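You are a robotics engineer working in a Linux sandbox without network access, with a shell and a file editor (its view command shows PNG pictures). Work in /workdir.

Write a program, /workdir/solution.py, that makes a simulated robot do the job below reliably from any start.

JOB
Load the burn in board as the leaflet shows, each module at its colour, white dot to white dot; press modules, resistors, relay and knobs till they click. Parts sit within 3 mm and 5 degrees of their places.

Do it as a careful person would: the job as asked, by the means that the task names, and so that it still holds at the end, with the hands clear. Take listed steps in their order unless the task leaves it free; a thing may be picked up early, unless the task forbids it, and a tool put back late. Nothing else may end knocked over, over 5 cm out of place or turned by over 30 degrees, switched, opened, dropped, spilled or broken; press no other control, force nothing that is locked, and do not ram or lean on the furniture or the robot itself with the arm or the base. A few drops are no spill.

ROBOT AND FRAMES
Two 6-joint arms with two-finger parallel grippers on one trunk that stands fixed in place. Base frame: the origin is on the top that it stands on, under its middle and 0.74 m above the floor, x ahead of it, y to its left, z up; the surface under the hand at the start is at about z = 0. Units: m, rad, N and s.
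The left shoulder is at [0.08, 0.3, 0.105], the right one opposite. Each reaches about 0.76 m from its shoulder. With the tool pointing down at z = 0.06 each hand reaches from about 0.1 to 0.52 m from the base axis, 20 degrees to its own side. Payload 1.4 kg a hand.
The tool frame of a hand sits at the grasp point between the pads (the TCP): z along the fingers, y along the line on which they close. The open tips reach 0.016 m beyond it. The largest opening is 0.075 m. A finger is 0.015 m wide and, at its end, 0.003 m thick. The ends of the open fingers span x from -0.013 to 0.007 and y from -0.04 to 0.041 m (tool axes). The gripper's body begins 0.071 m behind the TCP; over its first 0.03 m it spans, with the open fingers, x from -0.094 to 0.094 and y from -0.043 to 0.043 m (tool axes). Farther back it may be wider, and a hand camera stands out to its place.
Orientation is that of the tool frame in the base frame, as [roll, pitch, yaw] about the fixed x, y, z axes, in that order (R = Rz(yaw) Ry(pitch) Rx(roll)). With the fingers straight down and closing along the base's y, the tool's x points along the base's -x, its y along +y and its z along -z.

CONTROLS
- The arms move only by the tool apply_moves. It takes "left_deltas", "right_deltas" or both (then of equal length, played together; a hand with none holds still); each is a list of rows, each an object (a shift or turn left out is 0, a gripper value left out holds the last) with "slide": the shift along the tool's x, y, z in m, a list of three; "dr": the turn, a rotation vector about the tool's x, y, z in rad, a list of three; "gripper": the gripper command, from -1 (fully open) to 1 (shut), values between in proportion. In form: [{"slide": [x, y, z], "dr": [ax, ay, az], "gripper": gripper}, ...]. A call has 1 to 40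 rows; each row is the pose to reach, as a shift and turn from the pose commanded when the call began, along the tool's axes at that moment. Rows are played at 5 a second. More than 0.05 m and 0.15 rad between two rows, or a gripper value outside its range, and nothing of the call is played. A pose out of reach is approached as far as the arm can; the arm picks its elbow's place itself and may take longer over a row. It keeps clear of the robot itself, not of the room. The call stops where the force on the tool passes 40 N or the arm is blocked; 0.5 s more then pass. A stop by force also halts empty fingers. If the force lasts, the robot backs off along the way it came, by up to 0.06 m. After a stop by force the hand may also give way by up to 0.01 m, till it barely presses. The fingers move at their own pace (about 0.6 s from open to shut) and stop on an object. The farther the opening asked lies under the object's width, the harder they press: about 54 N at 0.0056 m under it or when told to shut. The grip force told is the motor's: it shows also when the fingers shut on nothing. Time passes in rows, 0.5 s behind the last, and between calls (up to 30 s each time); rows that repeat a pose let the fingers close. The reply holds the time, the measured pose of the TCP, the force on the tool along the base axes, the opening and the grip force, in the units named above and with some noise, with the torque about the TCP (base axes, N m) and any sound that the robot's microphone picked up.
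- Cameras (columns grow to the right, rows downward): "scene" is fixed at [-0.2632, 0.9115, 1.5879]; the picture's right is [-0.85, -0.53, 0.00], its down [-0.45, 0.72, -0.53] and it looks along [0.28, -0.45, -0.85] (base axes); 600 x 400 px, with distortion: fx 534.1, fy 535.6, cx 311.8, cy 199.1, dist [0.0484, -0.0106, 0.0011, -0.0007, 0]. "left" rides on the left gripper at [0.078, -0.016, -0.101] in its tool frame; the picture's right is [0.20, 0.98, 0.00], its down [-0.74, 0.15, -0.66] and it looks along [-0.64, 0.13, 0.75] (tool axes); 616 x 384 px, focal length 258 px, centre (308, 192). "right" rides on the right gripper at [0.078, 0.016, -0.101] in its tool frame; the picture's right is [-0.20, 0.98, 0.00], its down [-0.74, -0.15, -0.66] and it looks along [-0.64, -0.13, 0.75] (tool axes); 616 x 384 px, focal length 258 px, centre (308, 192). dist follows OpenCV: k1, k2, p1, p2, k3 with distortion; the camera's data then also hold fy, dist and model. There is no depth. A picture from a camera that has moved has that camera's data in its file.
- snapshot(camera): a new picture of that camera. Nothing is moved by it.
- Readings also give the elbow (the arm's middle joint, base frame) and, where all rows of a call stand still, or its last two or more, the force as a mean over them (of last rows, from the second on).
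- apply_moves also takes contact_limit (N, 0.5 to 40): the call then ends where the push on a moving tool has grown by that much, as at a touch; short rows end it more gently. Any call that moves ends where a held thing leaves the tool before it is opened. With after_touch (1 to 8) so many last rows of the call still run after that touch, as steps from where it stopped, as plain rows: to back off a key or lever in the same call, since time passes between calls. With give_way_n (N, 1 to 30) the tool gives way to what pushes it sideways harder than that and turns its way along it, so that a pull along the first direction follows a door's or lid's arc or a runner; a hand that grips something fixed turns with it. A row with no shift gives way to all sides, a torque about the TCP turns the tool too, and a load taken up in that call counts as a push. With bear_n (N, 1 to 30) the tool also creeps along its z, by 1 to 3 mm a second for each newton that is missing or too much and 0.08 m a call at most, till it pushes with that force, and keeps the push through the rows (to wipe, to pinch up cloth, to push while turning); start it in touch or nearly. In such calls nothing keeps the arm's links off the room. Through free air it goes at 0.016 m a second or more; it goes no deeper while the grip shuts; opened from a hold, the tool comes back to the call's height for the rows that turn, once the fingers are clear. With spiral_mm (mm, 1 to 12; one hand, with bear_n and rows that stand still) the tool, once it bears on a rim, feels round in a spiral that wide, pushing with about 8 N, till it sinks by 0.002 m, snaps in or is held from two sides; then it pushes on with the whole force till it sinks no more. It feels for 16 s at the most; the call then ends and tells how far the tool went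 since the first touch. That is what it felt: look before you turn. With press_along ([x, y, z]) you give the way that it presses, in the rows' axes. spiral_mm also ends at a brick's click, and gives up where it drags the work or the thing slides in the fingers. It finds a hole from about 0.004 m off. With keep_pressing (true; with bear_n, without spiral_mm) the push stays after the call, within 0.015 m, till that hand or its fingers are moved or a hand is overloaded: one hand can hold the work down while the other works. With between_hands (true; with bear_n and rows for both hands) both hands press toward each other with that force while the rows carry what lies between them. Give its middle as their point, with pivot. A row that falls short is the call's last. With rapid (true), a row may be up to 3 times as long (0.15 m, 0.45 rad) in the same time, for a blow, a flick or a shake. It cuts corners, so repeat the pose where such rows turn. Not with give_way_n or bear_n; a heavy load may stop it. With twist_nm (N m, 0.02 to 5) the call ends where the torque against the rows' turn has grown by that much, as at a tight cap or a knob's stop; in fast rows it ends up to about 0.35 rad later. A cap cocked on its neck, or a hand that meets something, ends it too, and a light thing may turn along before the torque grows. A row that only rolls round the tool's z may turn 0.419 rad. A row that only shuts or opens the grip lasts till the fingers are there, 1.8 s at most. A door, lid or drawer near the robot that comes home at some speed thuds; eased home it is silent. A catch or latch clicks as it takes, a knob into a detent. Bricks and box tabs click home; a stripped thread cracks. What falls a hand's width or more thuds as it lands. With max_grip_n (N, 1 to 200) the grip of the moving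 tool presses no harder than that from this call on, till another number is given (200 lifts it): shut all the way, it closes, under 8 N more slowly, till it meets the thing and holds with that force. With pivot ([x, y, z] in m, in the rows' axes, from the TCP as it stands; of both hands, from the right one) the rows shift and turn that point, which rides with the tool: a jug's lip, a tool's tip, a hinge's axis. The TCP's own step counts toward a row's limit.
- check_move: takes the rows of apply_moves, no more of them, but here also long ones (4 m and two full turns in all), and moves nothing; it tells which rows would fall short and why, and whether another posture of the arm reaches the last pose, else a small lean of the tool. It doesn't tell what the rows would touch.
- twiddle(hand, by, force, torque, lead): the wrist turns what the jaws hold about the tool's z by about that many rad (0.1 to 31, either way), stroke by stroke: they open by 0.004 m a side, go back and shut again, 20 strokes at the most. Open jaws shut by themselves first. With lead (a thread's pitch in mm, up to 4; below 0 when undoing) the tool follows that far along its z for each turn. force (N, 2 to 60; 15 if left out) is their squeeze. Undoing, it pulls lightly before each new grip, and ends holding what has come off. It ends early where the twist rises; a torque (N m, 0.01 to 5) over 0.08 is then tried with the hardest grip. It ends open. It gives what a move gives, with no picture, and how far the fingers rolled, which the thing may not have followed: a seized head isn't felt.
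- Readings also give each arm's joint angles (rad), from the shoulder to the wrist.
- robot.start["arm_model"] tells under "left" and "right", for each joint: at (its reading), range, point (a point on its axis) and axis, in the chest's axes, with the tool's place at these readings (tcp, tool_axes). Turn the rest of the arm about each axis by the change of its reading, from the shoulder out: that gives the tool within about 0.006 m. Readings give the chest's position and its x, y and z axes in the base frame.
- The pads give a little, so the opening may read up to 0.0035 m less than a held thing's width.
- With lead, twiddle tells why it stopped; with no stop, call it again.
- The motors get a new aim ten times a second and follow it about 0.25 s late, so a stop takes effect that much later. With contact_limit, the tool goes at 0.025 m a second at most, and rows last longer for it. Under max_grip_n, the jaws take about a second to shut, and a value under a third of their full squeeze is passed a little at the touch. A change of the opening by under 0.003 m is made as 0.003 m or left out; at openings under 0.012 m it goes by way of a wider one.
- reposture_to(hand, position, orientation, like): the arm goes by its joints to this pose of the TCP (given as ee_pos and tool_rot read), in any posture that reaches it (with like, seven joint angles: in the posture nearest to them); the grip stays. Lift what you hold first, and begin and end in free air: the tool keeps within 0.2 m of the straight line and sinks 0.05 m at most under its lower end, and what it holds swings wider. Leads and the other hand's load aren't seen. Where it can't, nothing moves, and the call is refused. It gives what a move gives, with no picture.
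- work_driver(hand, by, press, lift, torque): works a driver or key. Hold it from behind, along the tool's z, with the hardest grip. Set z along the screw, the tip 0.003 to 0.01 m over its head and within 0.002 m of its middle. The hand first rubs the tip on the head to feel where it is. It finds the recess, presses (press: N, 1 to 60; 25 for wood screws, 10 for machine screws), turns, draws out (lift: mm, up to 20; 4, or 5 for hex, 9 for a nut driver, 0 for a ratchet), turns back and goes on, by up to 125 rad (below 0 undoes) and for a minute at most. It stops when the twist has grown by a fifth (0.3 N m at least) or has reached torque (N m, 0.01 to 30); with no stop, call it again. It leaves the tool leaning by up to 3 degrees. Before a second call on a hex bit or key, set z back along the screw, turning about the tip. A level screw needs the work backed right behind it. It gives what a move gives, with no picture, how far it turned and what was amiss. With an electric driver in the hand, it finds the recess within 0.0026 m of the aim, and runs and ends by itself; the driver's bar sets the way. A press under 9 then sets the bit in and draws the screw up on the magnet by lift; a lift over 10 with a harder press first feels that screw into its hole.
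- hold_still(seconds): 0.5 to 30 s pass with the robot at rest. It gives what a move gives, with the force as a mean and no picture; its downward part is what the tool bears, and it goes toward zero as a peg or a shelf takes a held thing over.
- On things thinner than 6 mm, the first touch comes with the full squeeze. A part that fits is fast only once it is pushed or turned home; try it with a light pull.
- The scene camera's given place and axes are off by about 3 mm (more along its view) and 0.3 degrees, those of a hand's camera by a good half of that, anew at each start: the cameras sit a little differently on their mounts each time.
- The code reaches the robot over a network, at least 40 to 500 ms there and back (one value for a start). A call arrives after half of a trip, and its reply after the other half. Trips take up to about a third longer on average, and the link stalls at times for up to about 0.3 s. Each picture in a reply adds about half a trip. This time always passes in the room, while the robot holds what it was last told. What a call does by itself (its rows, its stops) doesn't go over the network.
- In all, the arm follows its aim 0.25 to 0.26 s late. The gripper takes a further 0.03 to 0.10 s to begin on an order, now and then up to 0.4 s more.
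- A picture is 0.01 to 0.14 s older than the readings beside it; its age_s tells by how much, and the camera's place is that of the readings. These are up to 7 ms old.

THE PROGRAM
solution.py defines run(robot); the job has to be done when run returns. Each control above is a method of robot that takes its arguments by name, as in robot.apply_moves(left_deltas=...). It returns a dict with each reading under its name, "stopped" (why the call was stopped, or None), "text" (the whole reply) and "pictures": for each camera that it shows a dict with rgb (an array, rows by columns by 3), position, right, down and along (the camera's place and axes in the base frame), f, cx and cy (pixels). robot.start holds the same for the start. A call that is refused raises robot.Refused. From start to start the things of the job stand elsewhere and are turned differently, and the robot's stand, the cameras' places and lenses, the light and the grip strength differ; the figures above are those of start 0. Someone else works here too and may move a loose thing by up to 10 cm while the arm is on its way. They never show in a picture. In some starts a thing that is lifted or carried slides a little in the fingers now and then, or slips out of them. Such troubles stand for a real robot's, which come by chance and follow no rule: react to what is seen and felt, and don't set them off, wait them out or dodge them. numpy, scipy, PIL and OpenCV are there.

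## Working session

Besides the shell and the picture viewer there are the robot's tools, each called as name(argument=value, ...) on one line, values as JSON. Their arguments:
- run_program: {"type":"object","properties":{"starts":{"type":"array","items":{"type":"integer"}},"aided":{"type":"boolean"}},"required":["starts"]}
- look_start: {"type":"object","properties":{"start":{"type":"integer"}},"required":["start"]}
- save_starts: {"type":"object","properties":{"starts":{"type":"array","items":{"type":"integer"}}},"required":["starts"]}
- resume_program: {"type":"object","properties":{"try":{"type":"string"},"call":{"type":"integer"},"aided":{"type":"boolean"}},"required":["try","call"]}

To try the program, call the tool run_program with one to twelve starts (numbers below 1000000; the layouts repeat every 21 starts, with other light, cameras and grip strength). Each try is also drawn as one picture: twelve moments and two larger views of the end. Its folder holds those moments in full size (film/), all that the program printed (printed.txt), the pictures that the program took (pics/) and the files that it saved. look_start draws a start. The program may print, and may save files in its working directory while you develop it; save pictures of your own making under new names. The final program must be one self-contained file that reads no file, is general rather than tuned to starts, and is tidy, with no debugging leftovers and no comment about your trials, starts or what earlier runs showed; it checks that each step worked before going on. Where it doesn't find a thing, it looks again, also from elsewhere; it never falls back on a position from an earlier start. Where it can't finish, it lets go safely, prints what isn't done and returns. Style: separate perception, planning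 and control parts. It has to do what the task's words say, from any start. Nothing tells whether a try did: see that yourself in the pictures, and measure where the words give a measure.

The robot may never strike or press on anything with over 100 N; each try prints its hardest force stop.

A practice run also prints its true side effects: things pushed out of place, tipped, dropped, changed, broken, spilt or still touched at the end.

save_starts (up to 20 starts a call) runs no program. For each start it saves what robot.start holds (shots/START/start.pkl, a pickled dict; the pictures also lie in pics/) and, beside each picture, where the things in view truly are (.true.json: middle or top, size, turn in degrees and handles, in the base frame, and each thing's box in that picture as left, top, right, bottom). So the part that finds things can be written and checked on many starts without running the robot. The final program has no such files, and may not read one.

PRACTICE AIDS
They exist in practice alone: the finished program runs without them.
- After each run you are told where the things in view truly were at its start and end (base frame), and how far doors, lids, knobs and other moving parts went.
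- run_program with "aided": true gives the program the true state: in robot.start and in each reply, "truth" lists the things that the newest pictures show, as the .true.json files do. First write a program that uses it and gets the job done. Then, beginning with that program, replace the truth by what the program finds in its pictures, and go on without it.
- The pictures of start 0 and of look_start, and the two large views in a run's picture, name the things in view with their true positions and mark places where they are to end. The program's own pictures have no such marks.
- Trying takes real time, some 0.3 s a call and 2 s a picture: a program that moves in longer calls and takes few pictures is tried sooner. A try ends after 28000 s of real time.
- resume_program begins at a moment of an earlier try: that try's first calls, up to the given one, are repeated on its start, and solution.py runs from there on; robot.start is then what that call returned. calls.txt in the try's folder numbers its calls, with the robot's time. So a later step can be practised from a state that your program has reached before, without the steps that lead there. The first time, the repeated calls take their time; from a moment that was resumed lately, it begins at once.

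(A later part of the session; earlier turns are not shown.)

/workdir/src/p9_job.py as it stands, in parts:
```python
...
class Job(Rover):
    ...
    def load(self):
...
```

```bash
cd /workdir; cat src/p6_paths.py src/p7_grips.py
```

```text
# ======================================================================================
# Planning: clearance, routes and places to look from
# ======================================================================================

class Terrain:
    """How high things stand, on a grid of 1 mm, and the same with everything widened by a margin."""

    CORNER = np.array([-0.15, -0.8])
    CELLS = np.array([1000, 1600])

    def __init__(self, ground=None):
        self.heights = np.zeros(self.CELLS, np.float32) if ground is None else ground.heights.copy()
        self.widened = {}

    def add(self, shape, T):
        for corners, planes in zip(shape.hulls, moved_planes(shape.planes, T)):
            corners = apply(T, corners)
            cells = np.round((corners[:, :2] - self.CORNER) / MM).astype(np.int32)
            low, high = np.clip(cells.min(0), 0, self.CELLS - 1), np.clip(cells.max(0) + 1, 1, self.CELLS)
            inside = np.zeros(high - low, np.uint8)
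            cv2.fillConvexPoly(inside, cv2.convexHull(np.ascontiguousarray((cells - low)[:, ::-1], np.int32)), 1)
            x, y = (np.arange(a, b) * MM + origin for a, b, origin in zip(low, high, self.CORNER))
            top = np.full(inside.shape, corners[:, 2].max())
            for a, b, c, d in planes[(planes[:, 2] > 0.1) & (planes[:, 2] < 0.9999)]:
                top = np.minimum(top, -(a * x[:, None] + b * y + d) / c)
            window = self.heights[low[0]:high[0], low[1]:high[1]]
            np.maximum(window, top * inside, out=window, casting="unsafe")
        self.widened = {}
        return self

    def height(self, points, margin_mm=0):
        """The greatest height within an even number of millimetres of each point."""
        if margin_mm not in self.widened:
            start = max((m for m in self.widened if m < margin_mm), default=0)
            heights = self.widened.get(start, self.heights)
            for element in (cv2.MORPH_RECT, cv2.MORPH_CROSS):
                heights = cv2.dilate(heights, cv2.getStructuringElement(element, (3, 3)), iterations=(margin_mm - start) // 2)
            self.widened[margin_mm] = heights
        cells = np.clip(np.nan_to_num((points[..., :2] - self.CORNER) / MM + 0.5), 0, self.CELLS - 1).astype(np.int32)
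        return self.widened[margin_mm][cells[..., 0], cells[..., 1]]

    def clears(self, points, beside_mm, above_mm):
        """Whether all points of each set keep these distances from everything."""
        return (points[..., 2] > self.height(points, beside_mm) + above_mm * MM).all(-1)


def surface_points(corners, spacing):
    """Points all over a convex solid, about this far apart."""
    points = [corners]
    for a, b, c in corners[ConvexHull(corners).simplices]:
        n = int(max(np.linalg.norm(b - a), np.linalg.norm(c - a), np.linalg.norm(c - b)) / spacing * 1.5) + 1
        u, v = (np.array(np.triu_indices(n + 1)) / n)[..., None]
        points.append(a + u * (b - a) + (1 - v) * (c - a))
    points = np.vstack(points)
    return points[np.unique(np.round(points / spacing), axis=0, return_index=True)[1]]


@lru_cache(maxsize=None)
def hand_points(hand, opening_mm):
    """Points on the fingers' ends, and points on the rest of the hand with its camera."""
    tip_a, root_a, base_a, tip_b, root_b, base_b, body = hand_shape(opening_mm).hulls
    camera = apply(CAMERA_MOUNT[hand], mm(*itertools.product((-21, 21), (-21, 21), (-23, 2))))
    ends = np.vstack([surface_points(tip, 4 * MM) for tip in (tip_a, tip_b)])
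    rest = [surface_points(solid, 13 * MM) for solid in (root_a, base_a, root_b, base_b, body, camera)]
    return ends, np.vstack(rest)


@lru_cache(maxsize=None)
def part_points(kind):
    return np.vstack([surface_points(corners, 6 * MM) for corners in kind.shape.hulls])


# Room to keep, in mm: beside and above the fingers' ends, then beside and above the rest of the hand.
TIGHT, SNUG, ROOMY, FREE = (2, 1, 6, 3), (4, 1, 10, 4), (6, 4, 12, 8), (16, 15, 20, 18)


@dataclass
class Outfit:
    """What an arm moves about: its hand at an opening and the points, in the tool's frame, of what it holds."""
    calibration: Calibration
    opening: float = WIDEST
    load: np.ndarray = field(default_factory=lambda: np.zeros((0, 3)))

    def clears(self, terrain, angles, room, tools=None):
        """For a stack of joint angles: whether they are allowed and leave this room."""
        hand = self.calibration.hand
        good = (joint_room(angles) > 0.01) & self.calibration.allows(angles)
        tools = self.calibration.tool(angles) if tools is None else tools
        ends, rest = hand_points(hand, round(self.opening / MM))
        joints = chain(hand, angles)[1]
        wrist = np.stack([joints[:, 3], joints[:, 4], (joints[:, 2] + joints[:, 3] * 2) / 3,
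                          (joints[:, 2] * 2 + joints[:, 3]) / 3, (tools @ (-0.044, 0, -0.12, 1))[:, :3]], axis=1)
        good[good] = terrain.clears(wrist[good], 44, 40)
        good[good] = terrain.clears(apply(tools[good], np.vstack([ends, self.load])), *room[:2])
        good[good] = terrain.clears(apply(tools[good], rest), *room[2:])
        return good


def effort(angles):
    """A measure of how long a change of the joint angles takes."""
    return np.linalg.norm(angles * (1.3, 1.3, 1.0, 0.7, 0.7, 0.6), axis=-1)


def joint_line(a, b, step=0.02):
    return np.linspace(a, b, int(effort(b - a) / step) + 2)


def tool_line(calibration, start, end, step=2 * MM):
    """Joint angles along the straight way between two tool poses."""
    distance, angle = gap(start, end)
    return calibration.angles(between(start, end, np.linspace(0, 1, int(max(distance, angle * 0.15) / step) + 2)))


def raised(calibration, angles):
    """Poses above the given one, some drawn in as well, each tipped no more than the wrist needs."""
    tool = calibration.tool(angles)
    frame = pose(turn(2, angles[0])[:3, :3], tool[:3, 3])
    options = [angles]
    for lift, back in [(0.02, 0), (0.04, 0), (0.07, 0), (0.11, 0), (0.16, 0), (0.05, 0.06), (0.1, 0.12), (0.15, 0.2)]:
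        tips = np.array([0, 8, -8, 16, -16, 24, 32, 45]) * DEG
        solved = calibration.angles(frame @ shift(-back, 0, lift) @ turn(1, -tips) @ inverse(frame) @ tool)
        options += list(solved[joint_room(solved) > 0.03][:1])
    return options


def plan_route(terrain, outfit, start, goal):
    """A short clear way between two sets of joint angles, closely spaced, or None."""
    corners = mm((0, -40, 15), (0, 40, 15), (-94, 0, -60), (94, 0, -90))
    ends = [apply(outfit.calibration.tool(a), corners) for a in (start, goal)]

    def is_clear(a, b):
        line = joint_line(a, b)
        tools = outfit.calibration.tool(line)
        away = np.minimum(*(np.linalg.norm(apply(tools, corners) - end, axis=2).max(1) for end in ends))
        return all(outfit.clears(terrain, line[part], room, tools[part]).all() for room, part in
                   ((FREE, away >= 0.04), (ROOMY, (away >= 0.018) & (away < 0.04)), (TIGHT, (away > 0.006) & (away < 0.018))))

    firsts = [a for a in raised(outfit.calibration, start) if is_clear(start, a)]
    lasts = [a for a in raised(outfit.calibration, goal) if is_clear(a, goal)]
    routes = [np.array([start, a, b, goal]) for a in firsts for b in lasts]
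    routes.sort(key=lambda route: effort(np.diff(route, axis=0)).sum())
    for route in routes:
        if is_clear(route[1], route[2]):
            return np.vstack([joint_line(a, b) for a, b in zip(route, route[1:])])
    return None


class Lookouts:
    """Postures of one arm from which its camera looks down on the bench."""

    def __init__(self, hand, view):
        rng = np.random.default_rng(1)
        angles = rng.uniform((-1.5, -0.7, 0.6, 0.3, -0.8, -1.95), (1.5, 1.2, 2.3, 1.45, 0.8, 1.95), (60000, 6))
        tools = chain(hand, angles)[0]
        cameras = tools @ CAMERA_MOUNT[hand]
        x, y, z = tools[:, :3, 3].T
        good = (z > 0.06) & (z < 0.33) & (x > 0.1) & (y * SIDE[hand] > -0.08) & (y * SIDE[hand] < 0.56)
        good &= (tools[:, 2, 2] < -0.6) & (cameras[:, 2, 2] < -0.45)
        self.angles = angles[good][:2500]
        self.view = view
        self.zone = cv2.erode(view.free, np.ones((21, 21)))

    def detail(self, calibration, points, normal=UP):
        """Pixels per mm with which each posture sees each point of a face; 0 where it does not."""
        cameras = calibration.tool(self.angles) @ CAMERA_MOUNT[calibration.hand]
        local = apply(inverse(cameras), points).astype(np.float32)
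        distance = np.linalg.norm(local, axis=2)
        facing = -np.einsum("vpi,vi->vp", local, normal @ cameras[:, :3, :3]) / distance
        shown = sample(self.zone, self.view.pixels(local)) * (local[..., 2] > 0.05) * (facing > 0.45)
        return shown * self.view.focal[0] * MM / distance * np.sqrt(np.maximum(facing, 0))


# ======================================================================================
# Planning: grips, and setting parts down to take them anew
# ======================================================================================

HOVER = 32 * MM
DEPTHS = np.arange(-10, 9.1, 1.5) * MM
# Room round a hand that takes or leaves a part, as for routes, each with the gap beside the part and a price.
GRADES = (((8, 1.5, 14, 3.5), 7 * MM, 0.0), ((4, 1.5, 10, 3), 5.5 * MM, 0.3), ((2, 1, 6, 2), 4 * MM, 1.0))
RELEASE_GAP = 3 * MM
LEAN = 10 * DEG


class Grips:
    """The ways to hold a kind of part: tool poses in its frame, one row a direction and one column a depth."""

    def __init__(self, kind):
        sink = kind.name == "heat sink"
        axes = (1,) if sink or kind.name == "knob" else (0, 1) if "module" in kind.name else (0, 1, 2)
        tilts = np.arange(-30, 31, 5) if sink else np.arange(0, 360, 5)
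        offsets = mm(0, -30, 30, -60, 60) if sink else mm(0)
        frames, widths = [], []
        for axis, sign, tilt, offset in itertools.product(axes, (1, -1), tilts, offsets):
            closing, ahead = sign * np.eye(3)[axis], -np.eye(3)[0 if axis == 2 else 2]
            frames.append(pose(np.c_[np.cross(closing, ahead), closing, ahead], (offset, 0, 0)) @ turn(1, tilt * DEG))
            widths.append(2 * kind.half[axis])
        self.kind, self.widths = kind, np.array(widths)
        self.poses = np.array(frames)[:, None] @ pose(None, np.outer(DEPTHS - FINGER_TIP, UP))
        pad = apply(self.poses, mm(*itertools.product(np.arange(-5, 6, 2), [0], np.arange(-13.5, 14, 1))))
        top = np.array([1, 1, 3.5 * MM if "module" in kind.name else 1])
        cover = ((np.abs(pad) < kind.half) & (pad < top)).all(-1).sum(-1) * 2.0
        self.costs = np.where(cover >= 48, 30 / np.maximum(cover, 1), np.inf)
        self.costs += np.abs(np.array(frames)[:, :1, 3]) / (40 * MM)

    def off_the_floor(self, T, floor=0.0):
        """Which grips keep the hand above the part's lowest corner, and that much higher, when it lies at T."""
        up = T[2, :3]
        ends, rest = (points[ConvexHull(points).vertices] for points in hand_points("left", 40))
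        rise, base = up @ self.poses[..., :3, :3], self.poses[..., :3, 3] @ up + np.abs(up) @ self.kind.half
        mirrored = rest * (1, -1, 1)
        return ((base + (rise @ ends.T).min(-1) > floor + 1.7 * MM)
                & (base + (rise @ np.vstack([rest, mirrored]).T).min(-1) > 3.6 * MM))


grips_of = lru_cache(maxsize=None)(Grips)


@dataclass
class Transfer:
    """One arm takes a part that lies at source with a grip and brings it to target."""
    hand: str
    grip: np.ndarray
    width: float
    opening: float
    source: np.ndarray
    target: np.ndarray
    final: bool
    cost: float


def free_spots(terrain, count=14, least=30 * MM):
    """Level places on the bench with room round them, spread over where the arms reach well."""
    coarse = terrain.heights[::5, ::5]
    level = (cv2.morphologyEx(coarse, cv2.MORPH_GRADIENT, np.ones((3, 3))) < 0.5 * MM) & (coarse < MAT_TOP + MM)
    room = cv2.distanceTransform(level.astype(np.uint8), cv2.DIST_L2, 5) * 5 * MM
    points = np.concatenate([np.moveaxis(np.indices(coarse.shape), 0, -1) * 5 * MM + terrain.CORNER, coarse[..., None]], -1)
    reach = np.array([np.linalg.norm(points[..., :2] - ARM_BASE[hand][:2], axis=-1) for hand in HANDS])
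    good = (room > least) & (points[..., 0] > 0.11) & (np.abs(points[..., 1]) < 0.42) & (np.abs(reach - 0.32) < 0.13).any(0)
    points, worth = points[good], (np.minimum(room, 0.08) + 0.04 * (reach.max(0) < 0.45))[good]
    spots = []
    while len(spots) < count and len(worth) and worth.max() > 0:
        spots.append(points[worth.argmax()])
        worth = worth * ramp(np.linalg.norm(points - spots[-1], axis=1), 0.04, 0.12)
    return spots


class TransferPlanner:
    """Finds the cheapest chain of up to three transfers that brings a part to one of its goal poses.

    The places are the part's pose, the goals and poses at free spots. A table holds the price of each
    grip of each arm at each place; the room round the hand is checked only for chains that look best.
    """

    def __init__(self, arms, terrains, kind, source, goals):
        self.arms, self.terrains, self.kind, self.grips = [arms[hand] for hand in HANDS], terrains, kind, grips_of(kind)
        self.sources = source @ (kind.same_use if kind.name == "knob" else np.eye(4)[None])
        self.places = np.concatenate([self.sources, goals])
        self.at_source, self.at_goal = np.arange(len(self.sources)), len(self.sources) + np.arange(len(goals))
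        self.prices = np.concatenate([self.first_prices(self.sources, 0.0, 0.2), self.first_prices(goals, kind.entry * (kind.name != "knob" and kind.name != "heat sink"), 1.5)])
        self.leaning = self.tipped = np.zeros(0, int)
        self.gaps = {}

    def first_prices(self, places, floor, tilt_price):
        """Prices by posture alone, for each place, arm, direction and depth."""
        grips, prices, cleared = self.grips, [], {}
        for T in places:
            key = tuple(T[2, :3].round(3))
            if key not in cleared:
                cleared[key] = grips.off_the_floor(T, floor) & np.isfinite(grips.costs)
            prices.append(np.where(cleared[key], 0, np.inf))
        prices = np.array(prices, np.float32)[:, None].repeat(2, axis=1)
        place, direction = np.nonzero(np.isfinite(prices[:, 0]).any(-1))
        tools = places[place] @ grips.poses[direction, len(DEPTHS) // 2]
        for k, arm in enumerate(self.arms):
            angles = arm.calibration.angles(tools)
            room = np.minimum(joint_room(angles), joint_room(arm.calibration.angles(shift(z=HOVER) @ tools)) + 0.02)
            price = 0.4 * ramp(room, 0.2, 0.03) + tilt_price * np.square(np.arccos(np.clip(-tools[:, 2, 2], -1, 1)) / 0.8)
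            price += 0.02 * np.nan_to_num(np.abs(angles[:, 5])) + 0.15 * ramp(np.nan_to_num(effort(angles - arm.angles)), 0.2, 0.5)
            price += ramp(body_room(arm.hand, angles), 25 * MM, 0)
            prices[place, k, direction] += np.where((room > 0.035) & arm.calibration.allows(angles), price, np.inf)[:, None]
        return prices

    def add_spots(self):
        """Adds poses at the free spots; a part that is stood up may also be left leaning, to tip the rest itself."""
        source, yaws, ground = levelled(self.sources[0]), np.arange(0, 360, 30) * DEG, self.terrains[None]
        up = source[2, :3]
        faces = [face for face in FACES_UP if face[2, 2] > 0.9 or face[2, :3] @ up > 0.9 or up[2] < -0.9]
        leaning = abs(up[2]) < 0.1
        if leaning:
            faces.append(from_vector(np.r_[0, 0, 0, np.cross(up, UP) * LEAN]))
        spots = [resting(self.kind, np.array(faces), spot, spot[2], yaws) for spot in free_spots(ground)]
        places = np.reshape(spots, (len(spots), len(faces), len(yaws), 4, 4)).swapaxes(0, 1).reshape(len(faces), -1, 4, 4)
        outline = apply(places, part_points(self.kind))
        support = outline[..., 2].min(-1)
        flat = (ground.height(outline, 12).max(-1) < support + MM) & (ground.height(outline).min(-1) > support - MM)
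        places = places[:, flat.all(0)]
        count, first = places.shape[1], len(self.places)
        self.places = np.concatenate([self.places, *places])
        self.prices = np.concatenate([self.prices, self.first_prices(self.places[first:], 0.0, 0.2)])
        if leaning:
            self.leaning, self.tipped = np.arange(len(self.places) - count, len(self.places)), first + np.arange(count)

    def check(self, place, k, direction):
        """Adds the price of tight room to all depths of a grip; gives whether that was done before."""
        if (place, k, direction) in self.gaps:
            return True
        arm, width = self.arms[k], self.grips.widths[direction]
        tools = self.places[place] @ self.grips.poses[direction]
        angles = arm.calibration.angles(tools)
        extra, gaps = np.full(len(DEPTHS), np.inf), np.zeros(len(DEPTHS))
        for room, beside, price in GRADES:
            open_ones = np.isfinite(self.prices[place, k, direction]) & np.isinf(extra)
            if place in self.at_goal:
                beside, room = RELEASE_GAP, (min(room[0], 4), *room[1:])
            if open_ones.any():
                outfit = Outfit(arm.calibration, min(width + 2 * beside, WIDEST))
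                open_ones[open_ones] = outfit.clears(self.terrains[arm.hand], angles[open_ones], room, tools[open_ones])
                extra[open_ones], gaps[open_ones] = price, beside
        self.prices[place, k, direction] += extra
        self.gaps[place, k, direction] = gaps
        return False

    def cheapest(self):
        """The price of the best chain by the present table, and its transfers as (from, to, arm, direction, depth)."""
        prices = self.prices.reshape(len(self.places), -1)
        holding = 1 + np.tile(self.grips.costs.ravel(), 2).astype(np.float32)
        used = np.flatnonzero(np.isfinite(holding) & np.isfinite(prices).any(0))
        prices, holding = prices[:, used], holding[used]
        reached = np.full(len(self.places), np.inf, np.float32)
        reached[self.at_source] = 0
        best, steps = (np.inf, []), []
        for _ in range(3):
            live = np.flatnonzero(np.isfinite(reached))
            if not len(live) or not len(used) or reached.min() + 1 > best[0]:
                break
            taking = reached[live, None] + prices[live]
            leaving = taking.min(0) + holding + prices
            reached, left_at = leaving.min(1), np.arange(len(leaving))
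            better = reached[self.leaning] < reached[self.tipped] + 0.3
            left_at[self.tipped[better]] = self.leaning[better]
            reached = reached[left_at]
            reached[self.leaning] = np.inf
            steps.append((live[taking.argmin(0)], leaving.argmin(1), left_at))
            end = self.at_goal[reached[self.at_goal].argmin()]
            if reached[end] < best[0]:
                best = (reached[end], [])
                for origins, choices, left_at in steps[::-1]:
                    end = left_at[end]
                    grip = choices[end]
                    best[1].insert(0, (origins[grip], end, *np.unravel_index(used[grip], self.prices.shape[1:])))
                    end = origins[grip]
            reached[:self.at_goal[-1] + 1] = np.inf
        return best

    def solve(self):
        for _ in range(400):
            cost, chain_of = self.cheapest()
            visits = [(place, k, direction) for a, b, k, direction, _ in chain_of for place in (a, b)]
            if all([self.check(*visit) for visit in visits]):
                return cost, chain_of
            for place, k, _ in visits:
                for direction in np.flatnonzero(np.isfinite(self.prices[place, k]).any(-1)):
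                    self.check(place, k, direction)
        return np.inf, []

    def first_transfer(self):
        """The transfer to begin with, or None."""
        cost, chain_of = self.solve()
        if cost > 2.7:
            self.add_spots()
            cost, chain_of = self.solve()
        if not chain_of:
            return None
        start, end, k, direction, depth = chain_of[0]
        width = self.grips.widths[direction]
        own = inverse(self.sources[0]) @ self.places[start]
        self.chain = chain_of
        return Transfer(HANDS[k], own @ self.grips.poses[direction, depth], width,
                        min(width + 2 * self.gaps[start, k, direction][depth], WIDEST), self.sources[0],
                        self.places[end] @ inverse(own), len(chain_of) == 1, cost)
```

```bash
cd /workdir; cat src/p8_arm.py src/devwrap.py src/dev.py tmp/sf.py tmp/txt.py
```

```text
# ======================================================================================
# Control: one arm
# ======================================================================================

class Trouble(Exception):
    """A step did not go as planned."""


def read_pose(reply, hand):
    return pose(Rotation.from_euler("xyz", reply[hand + "_tool_rot"]).as_matrix(), reply[hand + "_ee_pos"])


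class Arm:
    """Moves one arm through its joints, making up for their friction and their softness."""

    STIFFNESS = np.array([80.0, 80, 80, 10, 10, 10])
    JERK = np.array([2.0, 3, 3, 2.5, 2.5, 2.5]) * 1e-3
    BACKLASH = 3e-3

    def __init__(self, robot, hand):
        self.robot, self.hand = robot, hand
        self.calibration = Calibration(hand)
        self.friction = np.array([6.5, 17, 16, 12.5, 13, 10.5]) * 1e-3
        self.sag = np.array([0, -2, -3, 0, 0, 0]) * 1e-3
        self.angles = joint_angles(hand, read_pose(robot.start, hand))
        self.sense = np.zeros(6)
        self.command, self.astray = None, True
        self.mounts = []
        self.mount, self.gain = CAMERA_MOUNT[hand], np.ones(3)
        self.clicks = 0
        self.read(robot.start)

    @property
    def tool(self):
        return self.calibration.tool(self.angles, self.sense)

    def read(self, reply, by_way_of=()):
        self.reading = read_pose(reply, self.hand)
        for angles in [*by_way_of, joint_angles(self.hand, self.reading)]:
            self.sense = np.clip(self.sense + (angles - self.angles) / self.BACKLASH, -1, 1)
            self.angles = angles
        self.opening = reply[self.hand + "_opening"]
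        self.force = np.array(reply.get(self.hand + "_mean force", reply[self.hand + "_ft_force"]))
        self.clicks += any(word in str(reply.get("heard")) for word in ("snap", "click"))

    def snapshot(self):
        """A picture from the hand's camera."""
        picture = self.robot.snapshot(camera=self.hand)["pictures"][self.hand]
        told = camera_pose(picture)
        self.mounts.append(to_vector(inverse(self.reading @ CAMERA_MOUNT[self.hand]) @ told))
        given = CAMERA_MOUNT[self.hand] @ from_vector(np.median(self.mounts, axis=0))
        return HandView(picture, self, joint_angles(self.hand, told @ inverse(given)))

    def take_command(self):
        """Sets the commanded pose to the present one, so that it is known. The hand must be in free air."""
        reading = chain(self.hand, np.clip(self.angles, JOINT_LOW + 0.02, JOINT_HIGH - 0.02))[0]
        self.read(self.robot.reposture_to(hand=self.hand, position=reading[:3, 3].tolist(),
                                          orientation=Rotation.from_matrix(reading[:3, :3]).as_euler("xyz").tolist()))
        self.command, self.astray = joint_angles(self.hand, reading), False

    def send(self, commands, opening=None, by_way_of=()):
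        """Plays a row for each set of commanded joint angles."""
        commands = np.clip(commands, JOINT_LOW + 0.003, JOINT_HIGH - 0.003)
        for first in range(0, len(commands), 40):
            batch = commands[first:first + 40]
            moves = to_vector(inverse(chain(self.hand, self.command)[0]) @ chain(self.hand, batch)[0])
            rows = [{"slide": move[:3].tolist(), "dr": move[3:].tolist()} for move in moves]
            if opening is not None:
                rows[0]["gripper"] = float(np.clip(1 - 2 * opening / WIDEST, -1, 1))
            reply = self.robot.apply_moves(**{self.hand + "_deltas": rows})
            short = [value for name, value in reply.items() if "out of reach" in name]
            if reply["stopped"] or short:
                self.read(reply)
                self.command, self.astray = self.angles.copy(), True
                if short:
                    rows = [int(word) for word in re.findall(r"row (\d+)", str(short))]
                    self.calibration.refused += [batch[-1]] + [batch[row - 1] for row in rows[:1] if effort(batch[row - 1] - self.angles) > 0.3]
                raise Trouble(f"the {self.hand} arm stopped: {reply['stopped'] or short}")
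            self.read(reply, by_way_of if first + 40 >= len(commands) else ())
            self.command = batch[-1]

    def lead(self, direction):
        """How far the command has to run ahead of the joints for them to turn this way."""
        return self.sag + self.friction * direction

    def follow(self, path, pace=1.0, opening=None, rest=1):
        """Goes along closely spaced joint angles and eases to a stop; a pace of 1 is the fastest."""
        directions, direction = [], np.zeros(6)
        for step in np.diff(path, axis=0):
            share = np.abs(step) / max(np.abs(step).max(), 1e-9)
            direction = np.where(share > 0, np.sign(step) * np.minimum(share * 40, 1), direction)
            directions.append(direction)
        commands = path[1:] + self.lead(np.array(directions))
        commands = np.vstack([self.command, path[0] + self.lead(0.7 * directions[0]), commands])
        tools = chain(self.hand, commands)[0]
        distance, angle = gap(tools[:-1], tools[1:])
        planned = chain(self.hand, path)[0]
        travel, swing = gap(planned[:-1], planned[1:])
        slow = np.r_[0, np.maximum(travel / 0.04, swing / 0.12)] / pace
        rows = np.r_[0, np.cumsum(np.maximum(np.maximum(distance / 0.044, angle / 0.135), slow) + 1e-9)]
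        braking = min(1.0, rows[-1] / 2)
        count = int(np.ceil(rows[-1] + braking))
        times = np.arange(1, count + 1) * (rows[-1] + braking) / count
        late = np.maximum(times - (rows[-1] - braking), 0)
        marks = times - late ** 2 / (4 * braking)
        commands = np.array([np.interp(marks, rows, joint) for joint in commands.T]).T
        self.send(np.vstack([commands, commands[[-1] * rest]]), opening, path[1:-1])

    def glide(self, target, pace=0.4, opening=None):
        """Moves the tool straight to a pose."""
        path = tool_line(self.calibration, self.tool, target)
        if joint_room(path).min() < 0:
            raise Trouble(f"the {self.hand} arm cannot reach there")
        backlash = -self.calibration.terms[2] * np.clip((path[-1] - path[0]) / self.BACKLASH, -1, 1)
        self.follow(path + np.linspace(self.angles - path[0], backlash, len(path)), pace, opening, rest=2)

    def set_fingers(self, opening):
        self.send(np.tile(self.command, (3, 1)), opening)

    def strain(self, point, force):
        """The extra command with which the arm pushes straight down at a point."""
        return point_jacobian(self.hand, self.angles, point) @ -UP * force / self.STIFFNESS

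    def ease_to(self, command, rows=4):
        self.send(np.vstack([np.linspace(self.command, command, rows + 1)[1:], command, command]))

    def nudge(self, change):
        """Turns some joints a little and leaves the others without strain."""
        direction = np.sign(change)
        change = change - self.calibration.terms[2] * (direction - self.sense) * np.abs(direction)
        ahead = (self.command - self.angles - self.sag) * direction
        lead = self.sag + direction * np.maximum(self.friction, ahead)
        self.send(np.tile(self.angles + change + lead, (2, 1)))

    def settle(self, target, points, tolerance, tries=6, upward=0.5):
        """Steers until points that ride with the tool are within tolerance of where the target puts them.

        Every joint that turns jerks a little, so each step uses only those that are worth it.
        """
        weights = np.array([1, 1, upward])
        for _ in range(tries):
            tool = self.tool
            now = apply(tool, points)
            miss = (apply(target, points) - now) * weights
            twist = to_vector(target @ inverse(tool))[3:] * 0.02
            if np.linalg.norm(miss, axis=1).max() < tolerance:
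                return True
            J = (point_jacobian(self.hand, self.angles, now) * weights).swapaxes(1, 2).reshape(-1, 6)
            J = np.vstack([J / len(points) ** 0.5, chain(self.hand, self.angles)[2].T * 0.02])
            wanted = np.r_[miss.ravel() / len(points) ** 0.5, twist]
            options = []
            for used in itertools.product((0, 1), repeat=6):
                change = np.linalg.solve((J * used).T @ (J * used) + np.eye(6) * 1e-4, (J * used).T @ wanted)
                left = np.square(wanted - J @ change).sum() + np.square(J * used * self.JERK).sum()
                options.append((left, change))
            self.nudge(min(options[1:], key=lambda option: option[0])[1])
        return False


# ---- development logging (not part of the final program) ----
import pickle as _pickle, time as _time, traceback as _tb
_LOG = []
def _note(kind, **k): _LOG.append(dict(kind=kind, **k))
class _Robot:
    def __init__(s, r): s._r = r; s.start = r.start; s.Refused = r.Refused; s.n = 0; s.t = 0; s.pics = 0
    def __getattr__(s, name):
        f = getattr(s._r, name)
        def call(**k):
            s.n += 1
            try: r = f(**k)
            except s.Refused as e:
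                print('   REFUSED', name, e); _note('refused', name=name, args=k, text=str(e)); raise
            c = {a: b for a, b in r.items() if a not in ('pictures',)}
            c['pictures'] = {a: dict(p, rgb=cv2.imencode('.png', p['rgb'])[1]) for a, p in (r.get('pictures') or {}).items()}
            s.pics += len(c['pictures']); s.t = r.get('time_s', s.t)
            odd = {a: b for a, b in r.items() if not a.startswith(('left_', 'right_', 'chest', 'time', 'text', 'truth', 'pictures', 'taken', 'left joints allow', 'right joints allow')) and b}
            if odd and odd != {'heard': 'snap'}: print('   call', s.n, name, str(odd)[:200])
            _note('call', name=name, args=k, reply=c, n=s.n)
            return r
        return call
_run = run
_snapshot = Arm.snapshot
def _snap(arm):
    v = _snapshot(arm); v.n = arm.robot.n
    _note('view', n=v.n, hand=v.hand, angles=v.angles, sense=v.sense, opening=v.opening, mount=v.mount, gain=arm.gain, by=_tb.extract_stack()[-3].name, terms=arm.calibration.terms.copy())
    return v
Arm.snapshot = _snap
_send = Arm.send
def _sendlog(arm, commands, *a, **k):
    before = dict(angles=arm.angles.copy(), command=arm.command.copy(), sense=arm.sense.copy())
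    try: _send(arm, commands, *a, **k)
    finally: _note('send', n=arm.robot.n, hand=arm.hand, before=before, commands=np.array(commands), angles=arm.angles.copy(), force=arm.force, by=_tb.extract_stack()[-2].name)
Arm.send = _sendlog
def _watch(name):
    f = globals()[name]
    def g(*a, **k):
        r = f(*a, **k)
        v = [x for x in a if isinstance(x, View)][0]
        kind = [x.name if isinstance(x, Kind) else x.kind.name for x in a if isinstance(x, (Kind, Part))]
        _note('fit', f=name, n=v.n, what=kind and kind[0], pose=r.pose, quality=r.quality, match=r.match, count=r.count, camera=v.camera)
        return r
    globals()[name] = g
for _n in ('refit_loose', 'fit_held', 'fit_loaded_board', 'fit_seated'): _watch(_n)
_plan = Job.plan
def _planlog(job, part, seat):
    t = _plan(job, part, seat); s = job.scene
    _note('plan', n=_R.n, seat=seat.name, transfer=t and dict(vars(t)), votes=part.votes, part=s.parts.index(part), board=s.board, leaflet=s.leaflet, mat=s.mat,
          parts=[(p.kind.name, p.pose, p.merit, p.seated) for p in s.parts], terms={h: a.calibration.terms.copy() for h, a in job.arms.items()}, angles={h: a.angles for h, a in job.arms.items()})
    return t
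Job.plan = _planlog
def run(robot):
    global _R
    np.set_printoptions(precision=1, suppress=True, linewidth=200)
    _R = _Robot(robot); t = _time.process_time()
    try: _run(_R)
    except Exception: print(_tb.format_exc()); raise
    finally:
        print('calls', _R.n, 'pictures', _R.pics, 'sim', _R.t, 'cpu %.0f' % (_time.process_time() - t))
        _pickle.dump(dict(start=robot.start, log=_LOG), open('log.pkl', 'wb'))
import sys,pickle,cv2,numpy as np,time,glob
sys.path.insert(0,'/workdir/src')
import explib as X
np.set_printoptions(precision=4,suppress=True,linewidth=200)
for _f in sorted(glob.glob('/workdir/src/p[0-9]*.py')): exec(compile(open(_f).read(),_f,'exec'))
rot_z=lambda a:turn(2,a)
def snaps(run): return [e for e in pickle.load(open(f'/workdir/runs/{run}/log.pkl','rb')) if e['kind']=='snap']
def draw(view,items,sc=2,crop=None,gamma=1):
    im=view.picture['rgb'][...,::-1]
    im=(255*(np.clip(im,0,255)/255.)**(1/gamma)).astype(np.uint8)
    im=cv2.resize(im,None,fx=sc,fy=sc,interpolation=cv2.INTER_CUBIC)
    for it in items:
        shape,T=it[:2];col=it[2] if len(it)>2 else (0,255,255)
        e=visible_edges(view,shape,T,it[3] if len(it)>3 else None)
        for u in view.pixels(apply(T,e[:,:3])):
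            cv2.circle(im,tuple(int(x) for x in ((u+.5)*sc-.5)*16),8 if sc<4 else 14,col,-1,cv2.LINE_AA,4)
    if crop is not None:
        x,y,w,h=[int(v*sc) for v in crop];P=int(300*sc);im=np.pad(im,((P,P),(P,P),(0,0)))[max(0,P+y-h):P+y+h,max(0,P+x-w):P+x+w]
    return cv2.rotate(im,cv2.ROTATE_180)
def tile(ims,cols,out):
    ims=list(ims);H=max(i.shape[0] for i in ims);W=max(i.shape[1] for i in ims)
    ims=[np.pad(i,((0,H-i.shape[0]),(0,W-i.shape[1]),(0,0))) for i in ims]
    while len(ims)%cols: ims.append(np.zeros_like(ims[0]))
    cv2.imwrite(out,np.vstack([np.hstack(ims[i:i+cols]) for i in range(0,len(ims),cols)]))
def label(im,t):
    im=np.ascontiguousarray(im);cv2.putText(im,t,(3,14),0,.45,(0,0,0),3);cv2.putText(im,t,(3,14),0,.45,(255,255,255),1);return im
def tune(build,P,obs,names=None,reaches=(3,3,2,2,1.5,1.5,1.5),damp=.05,verbose=True):
    """obs: list of dict(v=view,T=pose,prior=info,anchor=pose or None,arg=extra for build,blockers)"""
    P=dict(P);names=names or list(P)
    for reach in reaches:
        H=np.eye(len(names))*damp;g=np.zeros(len(names));res={};qs=[];cache={}
        for o in obs:
            arg=o.get('arg',())
            if arg not in cache:
                B=build(P,*arg);base=B.edges[:,:3].copy()
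                dP=np.stack([(build({**P,n:P[n]+.01},*arg).edges[:,:3]-base)/.01 for n in names],-1)
                B.edges[:,16]=B.edges[:,16]+np.arange(len(base))*100;cache[arg]=B,dP
            B,dP=cache[arg];v=o['v'];anchor=o.setdefault('anchor',o['T'])
            f=fit_edges(v,B,o['T'],o['prior'],o.get('blockers'),reaches=(reach,reach),anchor=anchor);o['T']=T=f.pose;qs.append(f.quality);o['q']=f.quality
            e=visible_edges(v,B,T,o.get('blockers'));idx=(e[:,16]//100).astype(int);tag=(e[:,16]%100).astype(int)
            if len(e)<12: continue
            found,n,st=measure_edges(v,e,T,reach)
            miss=((found-v.pixels(apply(T,e[:,:3])))*n).sum(1)
            w=ramp(st,3,14)/(1+(miss/(.35*reach))**2)**2/(.8*reach)**2
            J=edge_jacobian(v,e[:,:3],n,T);Jp=np.einsum('ni,nik->nk',J[:,:3],dP[idx])
            A=np.linalg.inv(J.T@(J*w[:,None])+o['prior']);C=Jp.T@(J*w[:,None])
            H+=Jp.T@(Jp*w[:,None])-C@A@C.T;g+=Jp.T@(w*miss)-C@A@(J.T@(w*miss)-o['prior']@to_vector(inverse(anchor)@T))
            for t in set(tag): res.setdefault(t,[]).append(np.c_[miss,st][tag==t])
        for n,x in zip(names,np.linalg.solve(H,g)): P[n]+=x*1.2
    if verbose:
        print('quality',np.round(qs,2));print({n:round(float(x),2) for n,x in P.items()})
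        for t,r in sorted(res.items()):
            r=np.vstack(r);print(t,len(r),'med %.2f medabs %.2f strength %.0f'%(np.median(r[:,0]),np.median(abs(r[:,0])),np.median(r[:,1])),end='; ')
        print()
    return P
import os,types
def loadlog(run):
    return pickle.load(open(glob.glob(f'/workdir/runs/{run}/log.pkl')[0],'rb'))
def decode(p): return dict(p,rgb=cv2.imdecode(p['rgb'],1))
def logviews(run,L=None):
    L=L or loadlog(run);calls={e['n']:e for e in L['log'] if e['kind']=='call'};out=[]
    arms={h:types.SimpleNamespace(hand=h,calibration=Calibration(h),mount=CAMERA_MOUNT[h],gain=np.ones(3)) for h in HANDS}
    for e in L['log']:
        if e['kind']=='view':
            a=arms[e['hand']];a.opening=e['opening'];a.sense=e['sense'];a.mount=e['mount'];a.gain=e.get('gain',np.ones(3));a.calibration.terms=e['terms']
            r=calls[e['n']]['reply'];v=HandView(decode(r['pictures'][e['hand']]),a,e['angles']);v.n=e['n'];v.truth=r.get('truth');out.append(v);o=HANDS[1-HANDS.index(v.hand)];v.others={o:joint_angles(o,read_pose([calls[k]['reply'] for k in sorted(calls) if k<=e['n'] and o+'_ee_pos' in calls[k]['reply']][-1],o))}
    return L,arms,out
def alltruth(L):
    T={}
    for r in [L['start']]+[e['reply'] for e in L['log'] if e['kind']=='call']:
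        for t in r.get('truth') or []: T[t['name'],tuple(np.round(t['centre'],3))]=t
    return list(T.values())
def surveyed(run):
    "views with the final calibration and the board's pose"
    f=f'/workdir/tmp/sv_{run}.pkl';L,arms,vs=logviews(run)
    if not os.path.exists(f):
        for h in HANDS:
            own=[v for v in vs if v.hand==h]
            if own: arms[h].mount=fit_mount(own[:5])
        ss=[];board=None
        for v in vs:
            mount=arms[v.hand].mount;v.renew()
            fit=None if board is None else search_board(v,inverse(v.camera)@board,3)
            if (fit is None or not board_is_sure(fit,300)) and sum(s.hand==v.hand for s in ss)<3: fit=find_board(v)
            if fit and board_is_sure(fit,300):
                ss.append(sighting(v,fit));board=calibrate({h:arms[h].calibration for h in HANDS},ss,v.camera@fit.pose if board is None else board)
        pickle.dump((board,{h:(arms[h].mount,arms[h].calibration.terms) for h in HANDS},len(ss)),open(f,'wb'))
    board,c,n=pickle.load(open(f,'rb'))
    for h in HANDS: arms[h].mount,arms[h].calibration.terms=c[h]
    for h in HANDS: arms[h].gain=colour_balance([v for v in vs if v.hand==h][:4])
    for v in vs: v.renew()
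    return L,arms,vs,board
def ortho(vs,x0=-.05,x1=.85,y0=-.8,y1=.8,cell=.001,z=0,F=np.eye(4)):
    x,y=np.mgrid[x1:x0:-cell,y1:y0:-cell];g=apply(F,np.stack([x,y,0*x+z],-1));best=np.zeros(x.shape);im=np.zeros(x.shape+(3,))
    for v in vs:
        l=apply(inverse(v.camera),g);uv=v.pixels(l);w=sample(v.free,uv)*(l[...,2]>.03)*v.camera[2,3]/np.linalg.norm(l,axis=-1)**2.5
        m=w>best;im[m]=sample(v.rgb,uv)[m];best[m]=w[m]
    return im[...,::-1].astype(np.uint8).copy()
RUNS=[os.path.basename(p) for p in sorted(glob.glob('/workdir/runs/00[89]_*')+glob.glob('/workdir/runs/010_*'))]

def kindof(t):
    n=t['name']
    for w,k in (('red hy','red module'),('blue hy','blue module'),('load res','resistor'),('push knob','knob'),('heat sink','heat sink'),('relay','relay')):
        if n.startswith(w): return k
cv2.setNumThreads(1)
"sf.py run filter-expression [scale] [half-size] : draws logged fits"
import sys;sys.path.insert(0,'/workdir/src')
from dev import *
run=sys.argv[1];L,arms,vs=logviews(run);V={v.n:v for v in vs};ims=[]
sc=float(sys.argv[3]) if len(sys.argv)>3 else 2;h=int(sys.argv[4]) if len(sys.argv)>4 else 75
for e in L['log']:
    if e['kind']=='fit' and eval(sys.argv[2],dict(e,m=e['quality']+e['match'])):
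        v=V[e['n']];shape=KINDS[e['what']].shape if e['what'] else BOARD;u=v.pixels(e['pose'][:3,3])
        ims.append(label(draw(v,[(shape,e['pose'])],sc,(*u,h,h) if h else None,1.4),'%d %s %.2f %.2f %d'%(e['n'],e['f'][-5:],e['quality'],e['match'],e['count'])))
print(len(ims));N=int(sys.argv[5]) if len(sys.argv)>5 else 8;ims=ims[::max(1,len(ims)//N)];tile(ims[:N],max(1,int(1250/ims[0].shape[1])),'/workdir/tmp/a.png')
import sys;sys.path.insert(0,'/workdir/src')
from dev import *
def lettering(text,size):
    sheet=np.zeros((80,400),np.uint8);cv2.putText(sheet,text,(10,60),cv2.FONT_HERSHEY_SIMPLEX,2,255,7)
    x,y,w,h=cv2.boundingRect(sheet);return cv2.resize(sheet[y:y+h,x:x+w],size,interpolation=cv2.INTER_AREA)
ims=[];k=KINDS['relay']
u,w=np.meshgrid(np.arange(-9,9.1,.125),np.arange(4,-4.1,-.125));P=np.stack([u,w,0*u],-1)*MM
for run in ('011_start0','013_start5','013_start24'):
    L,arms,vs=logviews(run);V={v.n:v for v in vs}
    for e in [e for e in L['log'] if e['kind']=='fit' and e['what']=='relay']:
        v=V[e['n']];vo=print_votes(v,k,e['pose'],np.zeros((0,10,4)))
        if vo.max()>.3:
            F=e['pose']@k.same_look[vo.argmax()]@k.print_frame;g=sample(v.rgb,v.pixels(apply(F,P)))[...,:2].sum(-1)
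            g=cv2.normalize(g,None,0,255,cv2.NORM_MINMAX).astype(np.uint8);ims.append(cv2.cvtColor(g,cv2.COLOR_GRAY2BGR))
ims.append(cv2.cvtColor(255-np.pad(lettering('RELAY',(120,32)),((16,17),(12,13))),cv2.COLOR_GRAY2BGR))
tile(ims,7,'tmp/a.png')
```

```bash
cd /workdir; ls runs | tr '\n' ' '; echo; ls runs/013_start0 runs/013_start0/film | head -30; cat runs/013_start0/printed.txt | cut -c1-220 | head -50; ls tmp | tr '\n' ' '
```

```text
002_start1 003_start0 004_start0 004_start9 005_start9 006_start0 007_start0 007_start3 007_start9 008_start0 008_start5 009_start22 009_start23 009_start24 009_start25 009_start27 009_start29 009_start30 009_start31 010_start28 010_start32 010_start33 010_start34 010_start35 010_start37 010_start38 010_start39 010_start40 011_start0 012_start0 013_start0 013_start24 013_start5 
runs/013_start0:
calls.txt
film
film.png
log.pkl
pics
printed.txt
solution.py

runs/013_start0/film:
00_0s.png
01_19s.png
02_44s.png
03_63s.png
04_93s.png
05_106s.png
06_141s.png
07_161s.png
08_193s.png
09_214s.png
10_253s.png
11_279s.png
19 parts
resistor 1   g [0.4 0.5 8.3] d [ 0.2 -1.4  2.5] b [ 3.5 -3.5 -4.7] F12 F18   call 91 apply_moves {'stopped': 'stopped in row 4 (right hand): the arm was blocked; the commanded pose is now the measured one', 'stops so far
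   the right arm stopped: stopped in row 4 (right hand): the arm was blocked; the commanded pose is now the measured one
   call 92 apply_moves {'stops so far': 1}
   call 93 reposture_to {'stops so far': 1}
   call 94 apply_moves {'stops so far': 1}
   call 96 apply_moves {'stops so far': 1}
   call 97 apply_moves {'stops so far': 1}
   call 98 apply_moves {'stops so far': 1}
   call 99 apply_moves {'stops so far': 1}
   call 101 apply_moves {'stops so far': 1}
   call 102 apply_moves {'stops so far': 1}
   call 103 apply_moves {'stops so far': 1}
   call 104 apply_moves {'stops so far': 1}
   call 105 apply_moves {'stops so far': 1}
   call 106 apply_moves {'stops so far': 1}
   call 107 apply_moves {'stops so far': 1}
   call 108 apply_moves {'stops so far': 1}
   call 110 apply_moves {'stops so far': 1}
   call 111 apply_moves {'stops so far': 1}
   call 112 apply_moves {'stops so far': 1}
   call 113 apply_moves {'stops so far': 1}
   call 114 apply_moves {'stops so far': 1}
   call 115 apply_moves {'stops so far': 1}
   call 117 apply_moves {'stops so far': 1}
   call 118 apply_moves {'stops so far': 1}
   call 119 apply_moves {'stops so far': 1}
   call 120 apply_moves {'stops so far': 1}
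   call 121 apply_moves {'stops so far': 1}
   call 122 apply_moves {'stops so far': 1}
   g [-0.1 -0.4  9.1]   call 123 apply_moves {'stops so far': 1}
 d [-0.7 -2.4  0.6]   call 124 apply_moves {'stops so far': 1}
 b [ 0.  -2.8 -1.2]   call 125 apply_moves {'stops so far': 1}
 F12   call 126 apply_moves {'stops so far': 1}
 F18   call 127 apply_moves {'stopped': 'stopped in row 4 (right hand): the arm was blocked; the commanded pose is now the measured one', 'heard': 'snap', 'stops so far': 2, 'stopped in row 4 (right hand)': 'the arm was 
   the right arm stopped: stopped in row 4 (right hand): the arm was blocked; the commanded pose is now the measured one
   call 128 apply_moves {'heard': 'pop', 'stops so far': 2}
   call 129 reposture_to {'stops so far': 2}
   call 130 apply_moves {'stops so far': 2}
   call 132 apply_moves {'stops so far': 2}
   call 133 apply_moves {'stops so far': 2}
   call 134 apply_moves {'stops so far': 2}
   call 135 apply_moves {'right hand out of reach, approached as far as the arm can': "row 1 (row 1: the arm would meet the robot's body; short by 0.004 m and 0.017 rad)", 'stops so far': 2}
   the right arm stopped: ["row 1 (row 1: the arm would meet the robot's body; short by 0.004 m and 0.017 rad)"]
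   call 136 apply_moves {'stops so far': 2}
   call 137 reposture_to {'stops so far': 2}
   no clear way for the right arm
resistor 2   no clear way for the right arm
   no clear way for the right arm
   no clear way for the right arm
a.png a.py b.png b0.pkl b1.pkl b2.pkl b2a.pkl b3.pkl board0.py board1.py board2.py board3.py col.py col2.py col3.py d0.txt d1.txt det.py dets0.pkl dets1.pkl e3.py e4.py ex.py fb.py fing.py fr.py kcal.py kin0.py kp.py log.pkl m.py mont.py mt.py o_008_start0.png o_008_start5.png o_009_start22.png o_009_start23.png o_009_start24.png o_009_start25.png o_009_start27.png o_009_start28.png o_009_start29.png o_009_start30.png o_009_start31.png o_010_start28.png o_010_start32.png o_010_start33.png o_010_start34.png o_010_start35.png o_010_start37.png o_010_start38.png o_010_start39.png o_010_start40.png obs.py p4.pkl pl.py reach.py s0.png sc.py sc2.py sc_008_start0.pkl sc_008_start5.pkl sc_009_start22.pkl sc_009_start23.pkl sc_009_start24.pkl sc_009_start25.pkl sc_009_start27.pkl sc_009_start29.pkl sc_009_start30.pkl sc_009_start31.pkl sc_010_start28.pkl sc_010_start32.pkl sc_010_start33.pkl sc_010_start34.pkl sc_010_start35.pkl sc_010_start37.pkl sc_010_start38.pkl sc_010_start39.pkl sc_010_start40.pkl scenes0.png scenes18.png scenes9.png selfcol.npy sf.py st.py sv_008_start0.pkl sv_008_start5.pkl sv_009_start22.pkl sv_009_start23.pkl sv_009_start24.pkl sv_009_start25.pkl sv_009_start27.pkl sv_009_start28.pkl sv_009_start29.pkl sv_009_start30.pkl sv_009_start31.pkl sv_010_start28.pkl sv_010_start32.pkl sv_010_start33.pkl sv_010_start34.pkl sv_010_start35.pkl sv_010_start37.pkl sv_010_start38.pkl sv_010_start39.pkl sv_010_start40.pkl txt.py z.py 
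```

```bash
cd /workdir; python - <<'E'
import json,glob
t=json.load(open(glob.glob('shots/0/pics/*scene*.true.json')[0] if glob.glob('shots/0/pics/*scene*.true.json') else glob.glob('shots/*/pics/*scene*.true.json')[0]))
for x in (t if isinstance(t,list) else t.get('things',t)): print(str(x)[:260])
E
```

```text
{'name': 'heat sink', 'centre': [0.271, -0.348, 0.011], 'size': [0.236, 0.03, 0.021], 'yaw': -157.0, 'tilt': 0, 'foot_top_z': [0.0, 0.021], 'box': [336, 107, 396, 123]}
{'name': 'heat sink', 'centre': [0.442, -0.337, 0.011], 'size': [0.236, 0.03, 0.021], 'yaw': -89.0, 'tilt': 0, 'foot_top_z': [0.0, 0.021], 'box': [309, 80, 345, 121]}
{'name': 'red hybrid module', 'centre': [0.348, 0.325, 0.015], 'size': [0.026, 0.04, 0.017], 'yaw': -90.0, 'tilt': 0, 'foot_top_z': [0.006, 0.023], 'box': [241, 231, 255, 244]}
{'name': 'blue hybrid module', 'centre': [0.184, 0.153, 0.009], 'size': [0.026, 0.04, 0.017], 'yaw': 128.0, 'tilt': 0, 'foot_top_z': [0.0, 0.017], 'box': [313, 218, 324, 227]}
{'name': 'blue hybrid module', 'centre': [0.411, 0.325, 0.015], 'size': [0.026, 0.04, 0.017], 'yaw': 90.0, 'tilt': 0, 'foot_top_z': [0.006, 0.023], 'box': [225, 222, 240, 235]}
{'name': 'red hybrid module', 'centre': [0.411, 0.267, 0.015], 'size': [0.026, 0.04, 0.017], 'yaw': -90.0, 'tilt': 0, 'foot_top_z': [0.006, 0.023], 'box': [236, 210, 250, 222]}
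{'name': 'blue hybrid module', 'centre': [0.49, 0.243, 0.015], 'size': [0.026, 0.04, 0.017], 'yaw': 8.0, 'tilt': 0, 'foot_top_z': [0.006, 0.023]}
{'name': 'red hybrid module', 'centre': [0.474, 0.325, 0.015], 'size': [0.026, 0.04, 0.017], 'yaw': 90.0, 'tilt': 0, 'foot_top_z': [0.006, 0.023], 'box': [210, 213, 224, 226]}
{'name': 'blue hybrid module', 'centre': [0.208, 0.387, 0.009], 'size': [0.026, 0.04, 0.017], 'yaw': -56.0, 'tilt': 0, 'foot_top_z': [0.0, 0.017], 'box': [266, 269, 279, 279]}
{'name': 'red hybrid module', 'centre': [0.3, 0.299, 0.015], 'size': [0.026, 0.04, 0.017], 'yaw': 176.0, 'tilt': 0, 'foot_top_z': [0.006, 0.023], 'box': [258, 231, 271, 245]}
{'name': 'load resistor', 'centre': [0.561, 0.415, 0.006], 'size': [0.028, 0.012, 0.028], 'yaw': -4.0, 'tilt': 90, 'foot_top_z': [0.0, 0.012], 'box': [174, 223, 187, 234]}
{'name': 'load resistor', 'centre': [0.361, 0.424, 0.009], 'size': [0.028, 0.012, 0.028], 'yaw': 107.0, 'tilt': 93, 'foot_top_z': [0.0, 0.019], 'box': [221, 253, 233, 265]}
{'name': 'load resistor', 'centre': [0.212, 0.458, 0.006], 'size': [0.028, 0.012, 0.028], 'yaw': 32.0, 'tilt': 90, 'foot_top_z': [0.0, 0.012], 'box': [254, 286, 264, 296]}
{'name': 'load resistor', 'centre': [0.382, 0.228, 0.01], 'size': [0.028, 0.012, 0.028], 'yaw': -159.0, 'tilt': 79, 'foot_top_z': [0.0, 0.019], 'box': [251, 206, 261, 216]}
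{'name': 'push knob', 'centre': [0.324, -0.217, 0.009], 'size': [0.016, 0.016, 0.018], 'yaw': 124.0, 'tilt': 0, 'foot_top_z': [0.0, 0.018], 'box': [335, 130, 340, 135]}
{'name': 'push knob', 'centre': [0.338, -0.122, 0.009], 'size': [0.016, 0.016, 0.018], 'yaw': 104.0, 'tilt': 0, 'foot_top_z': [0.0, 0.018], 'box': [319, 144, 323, 151]}
```

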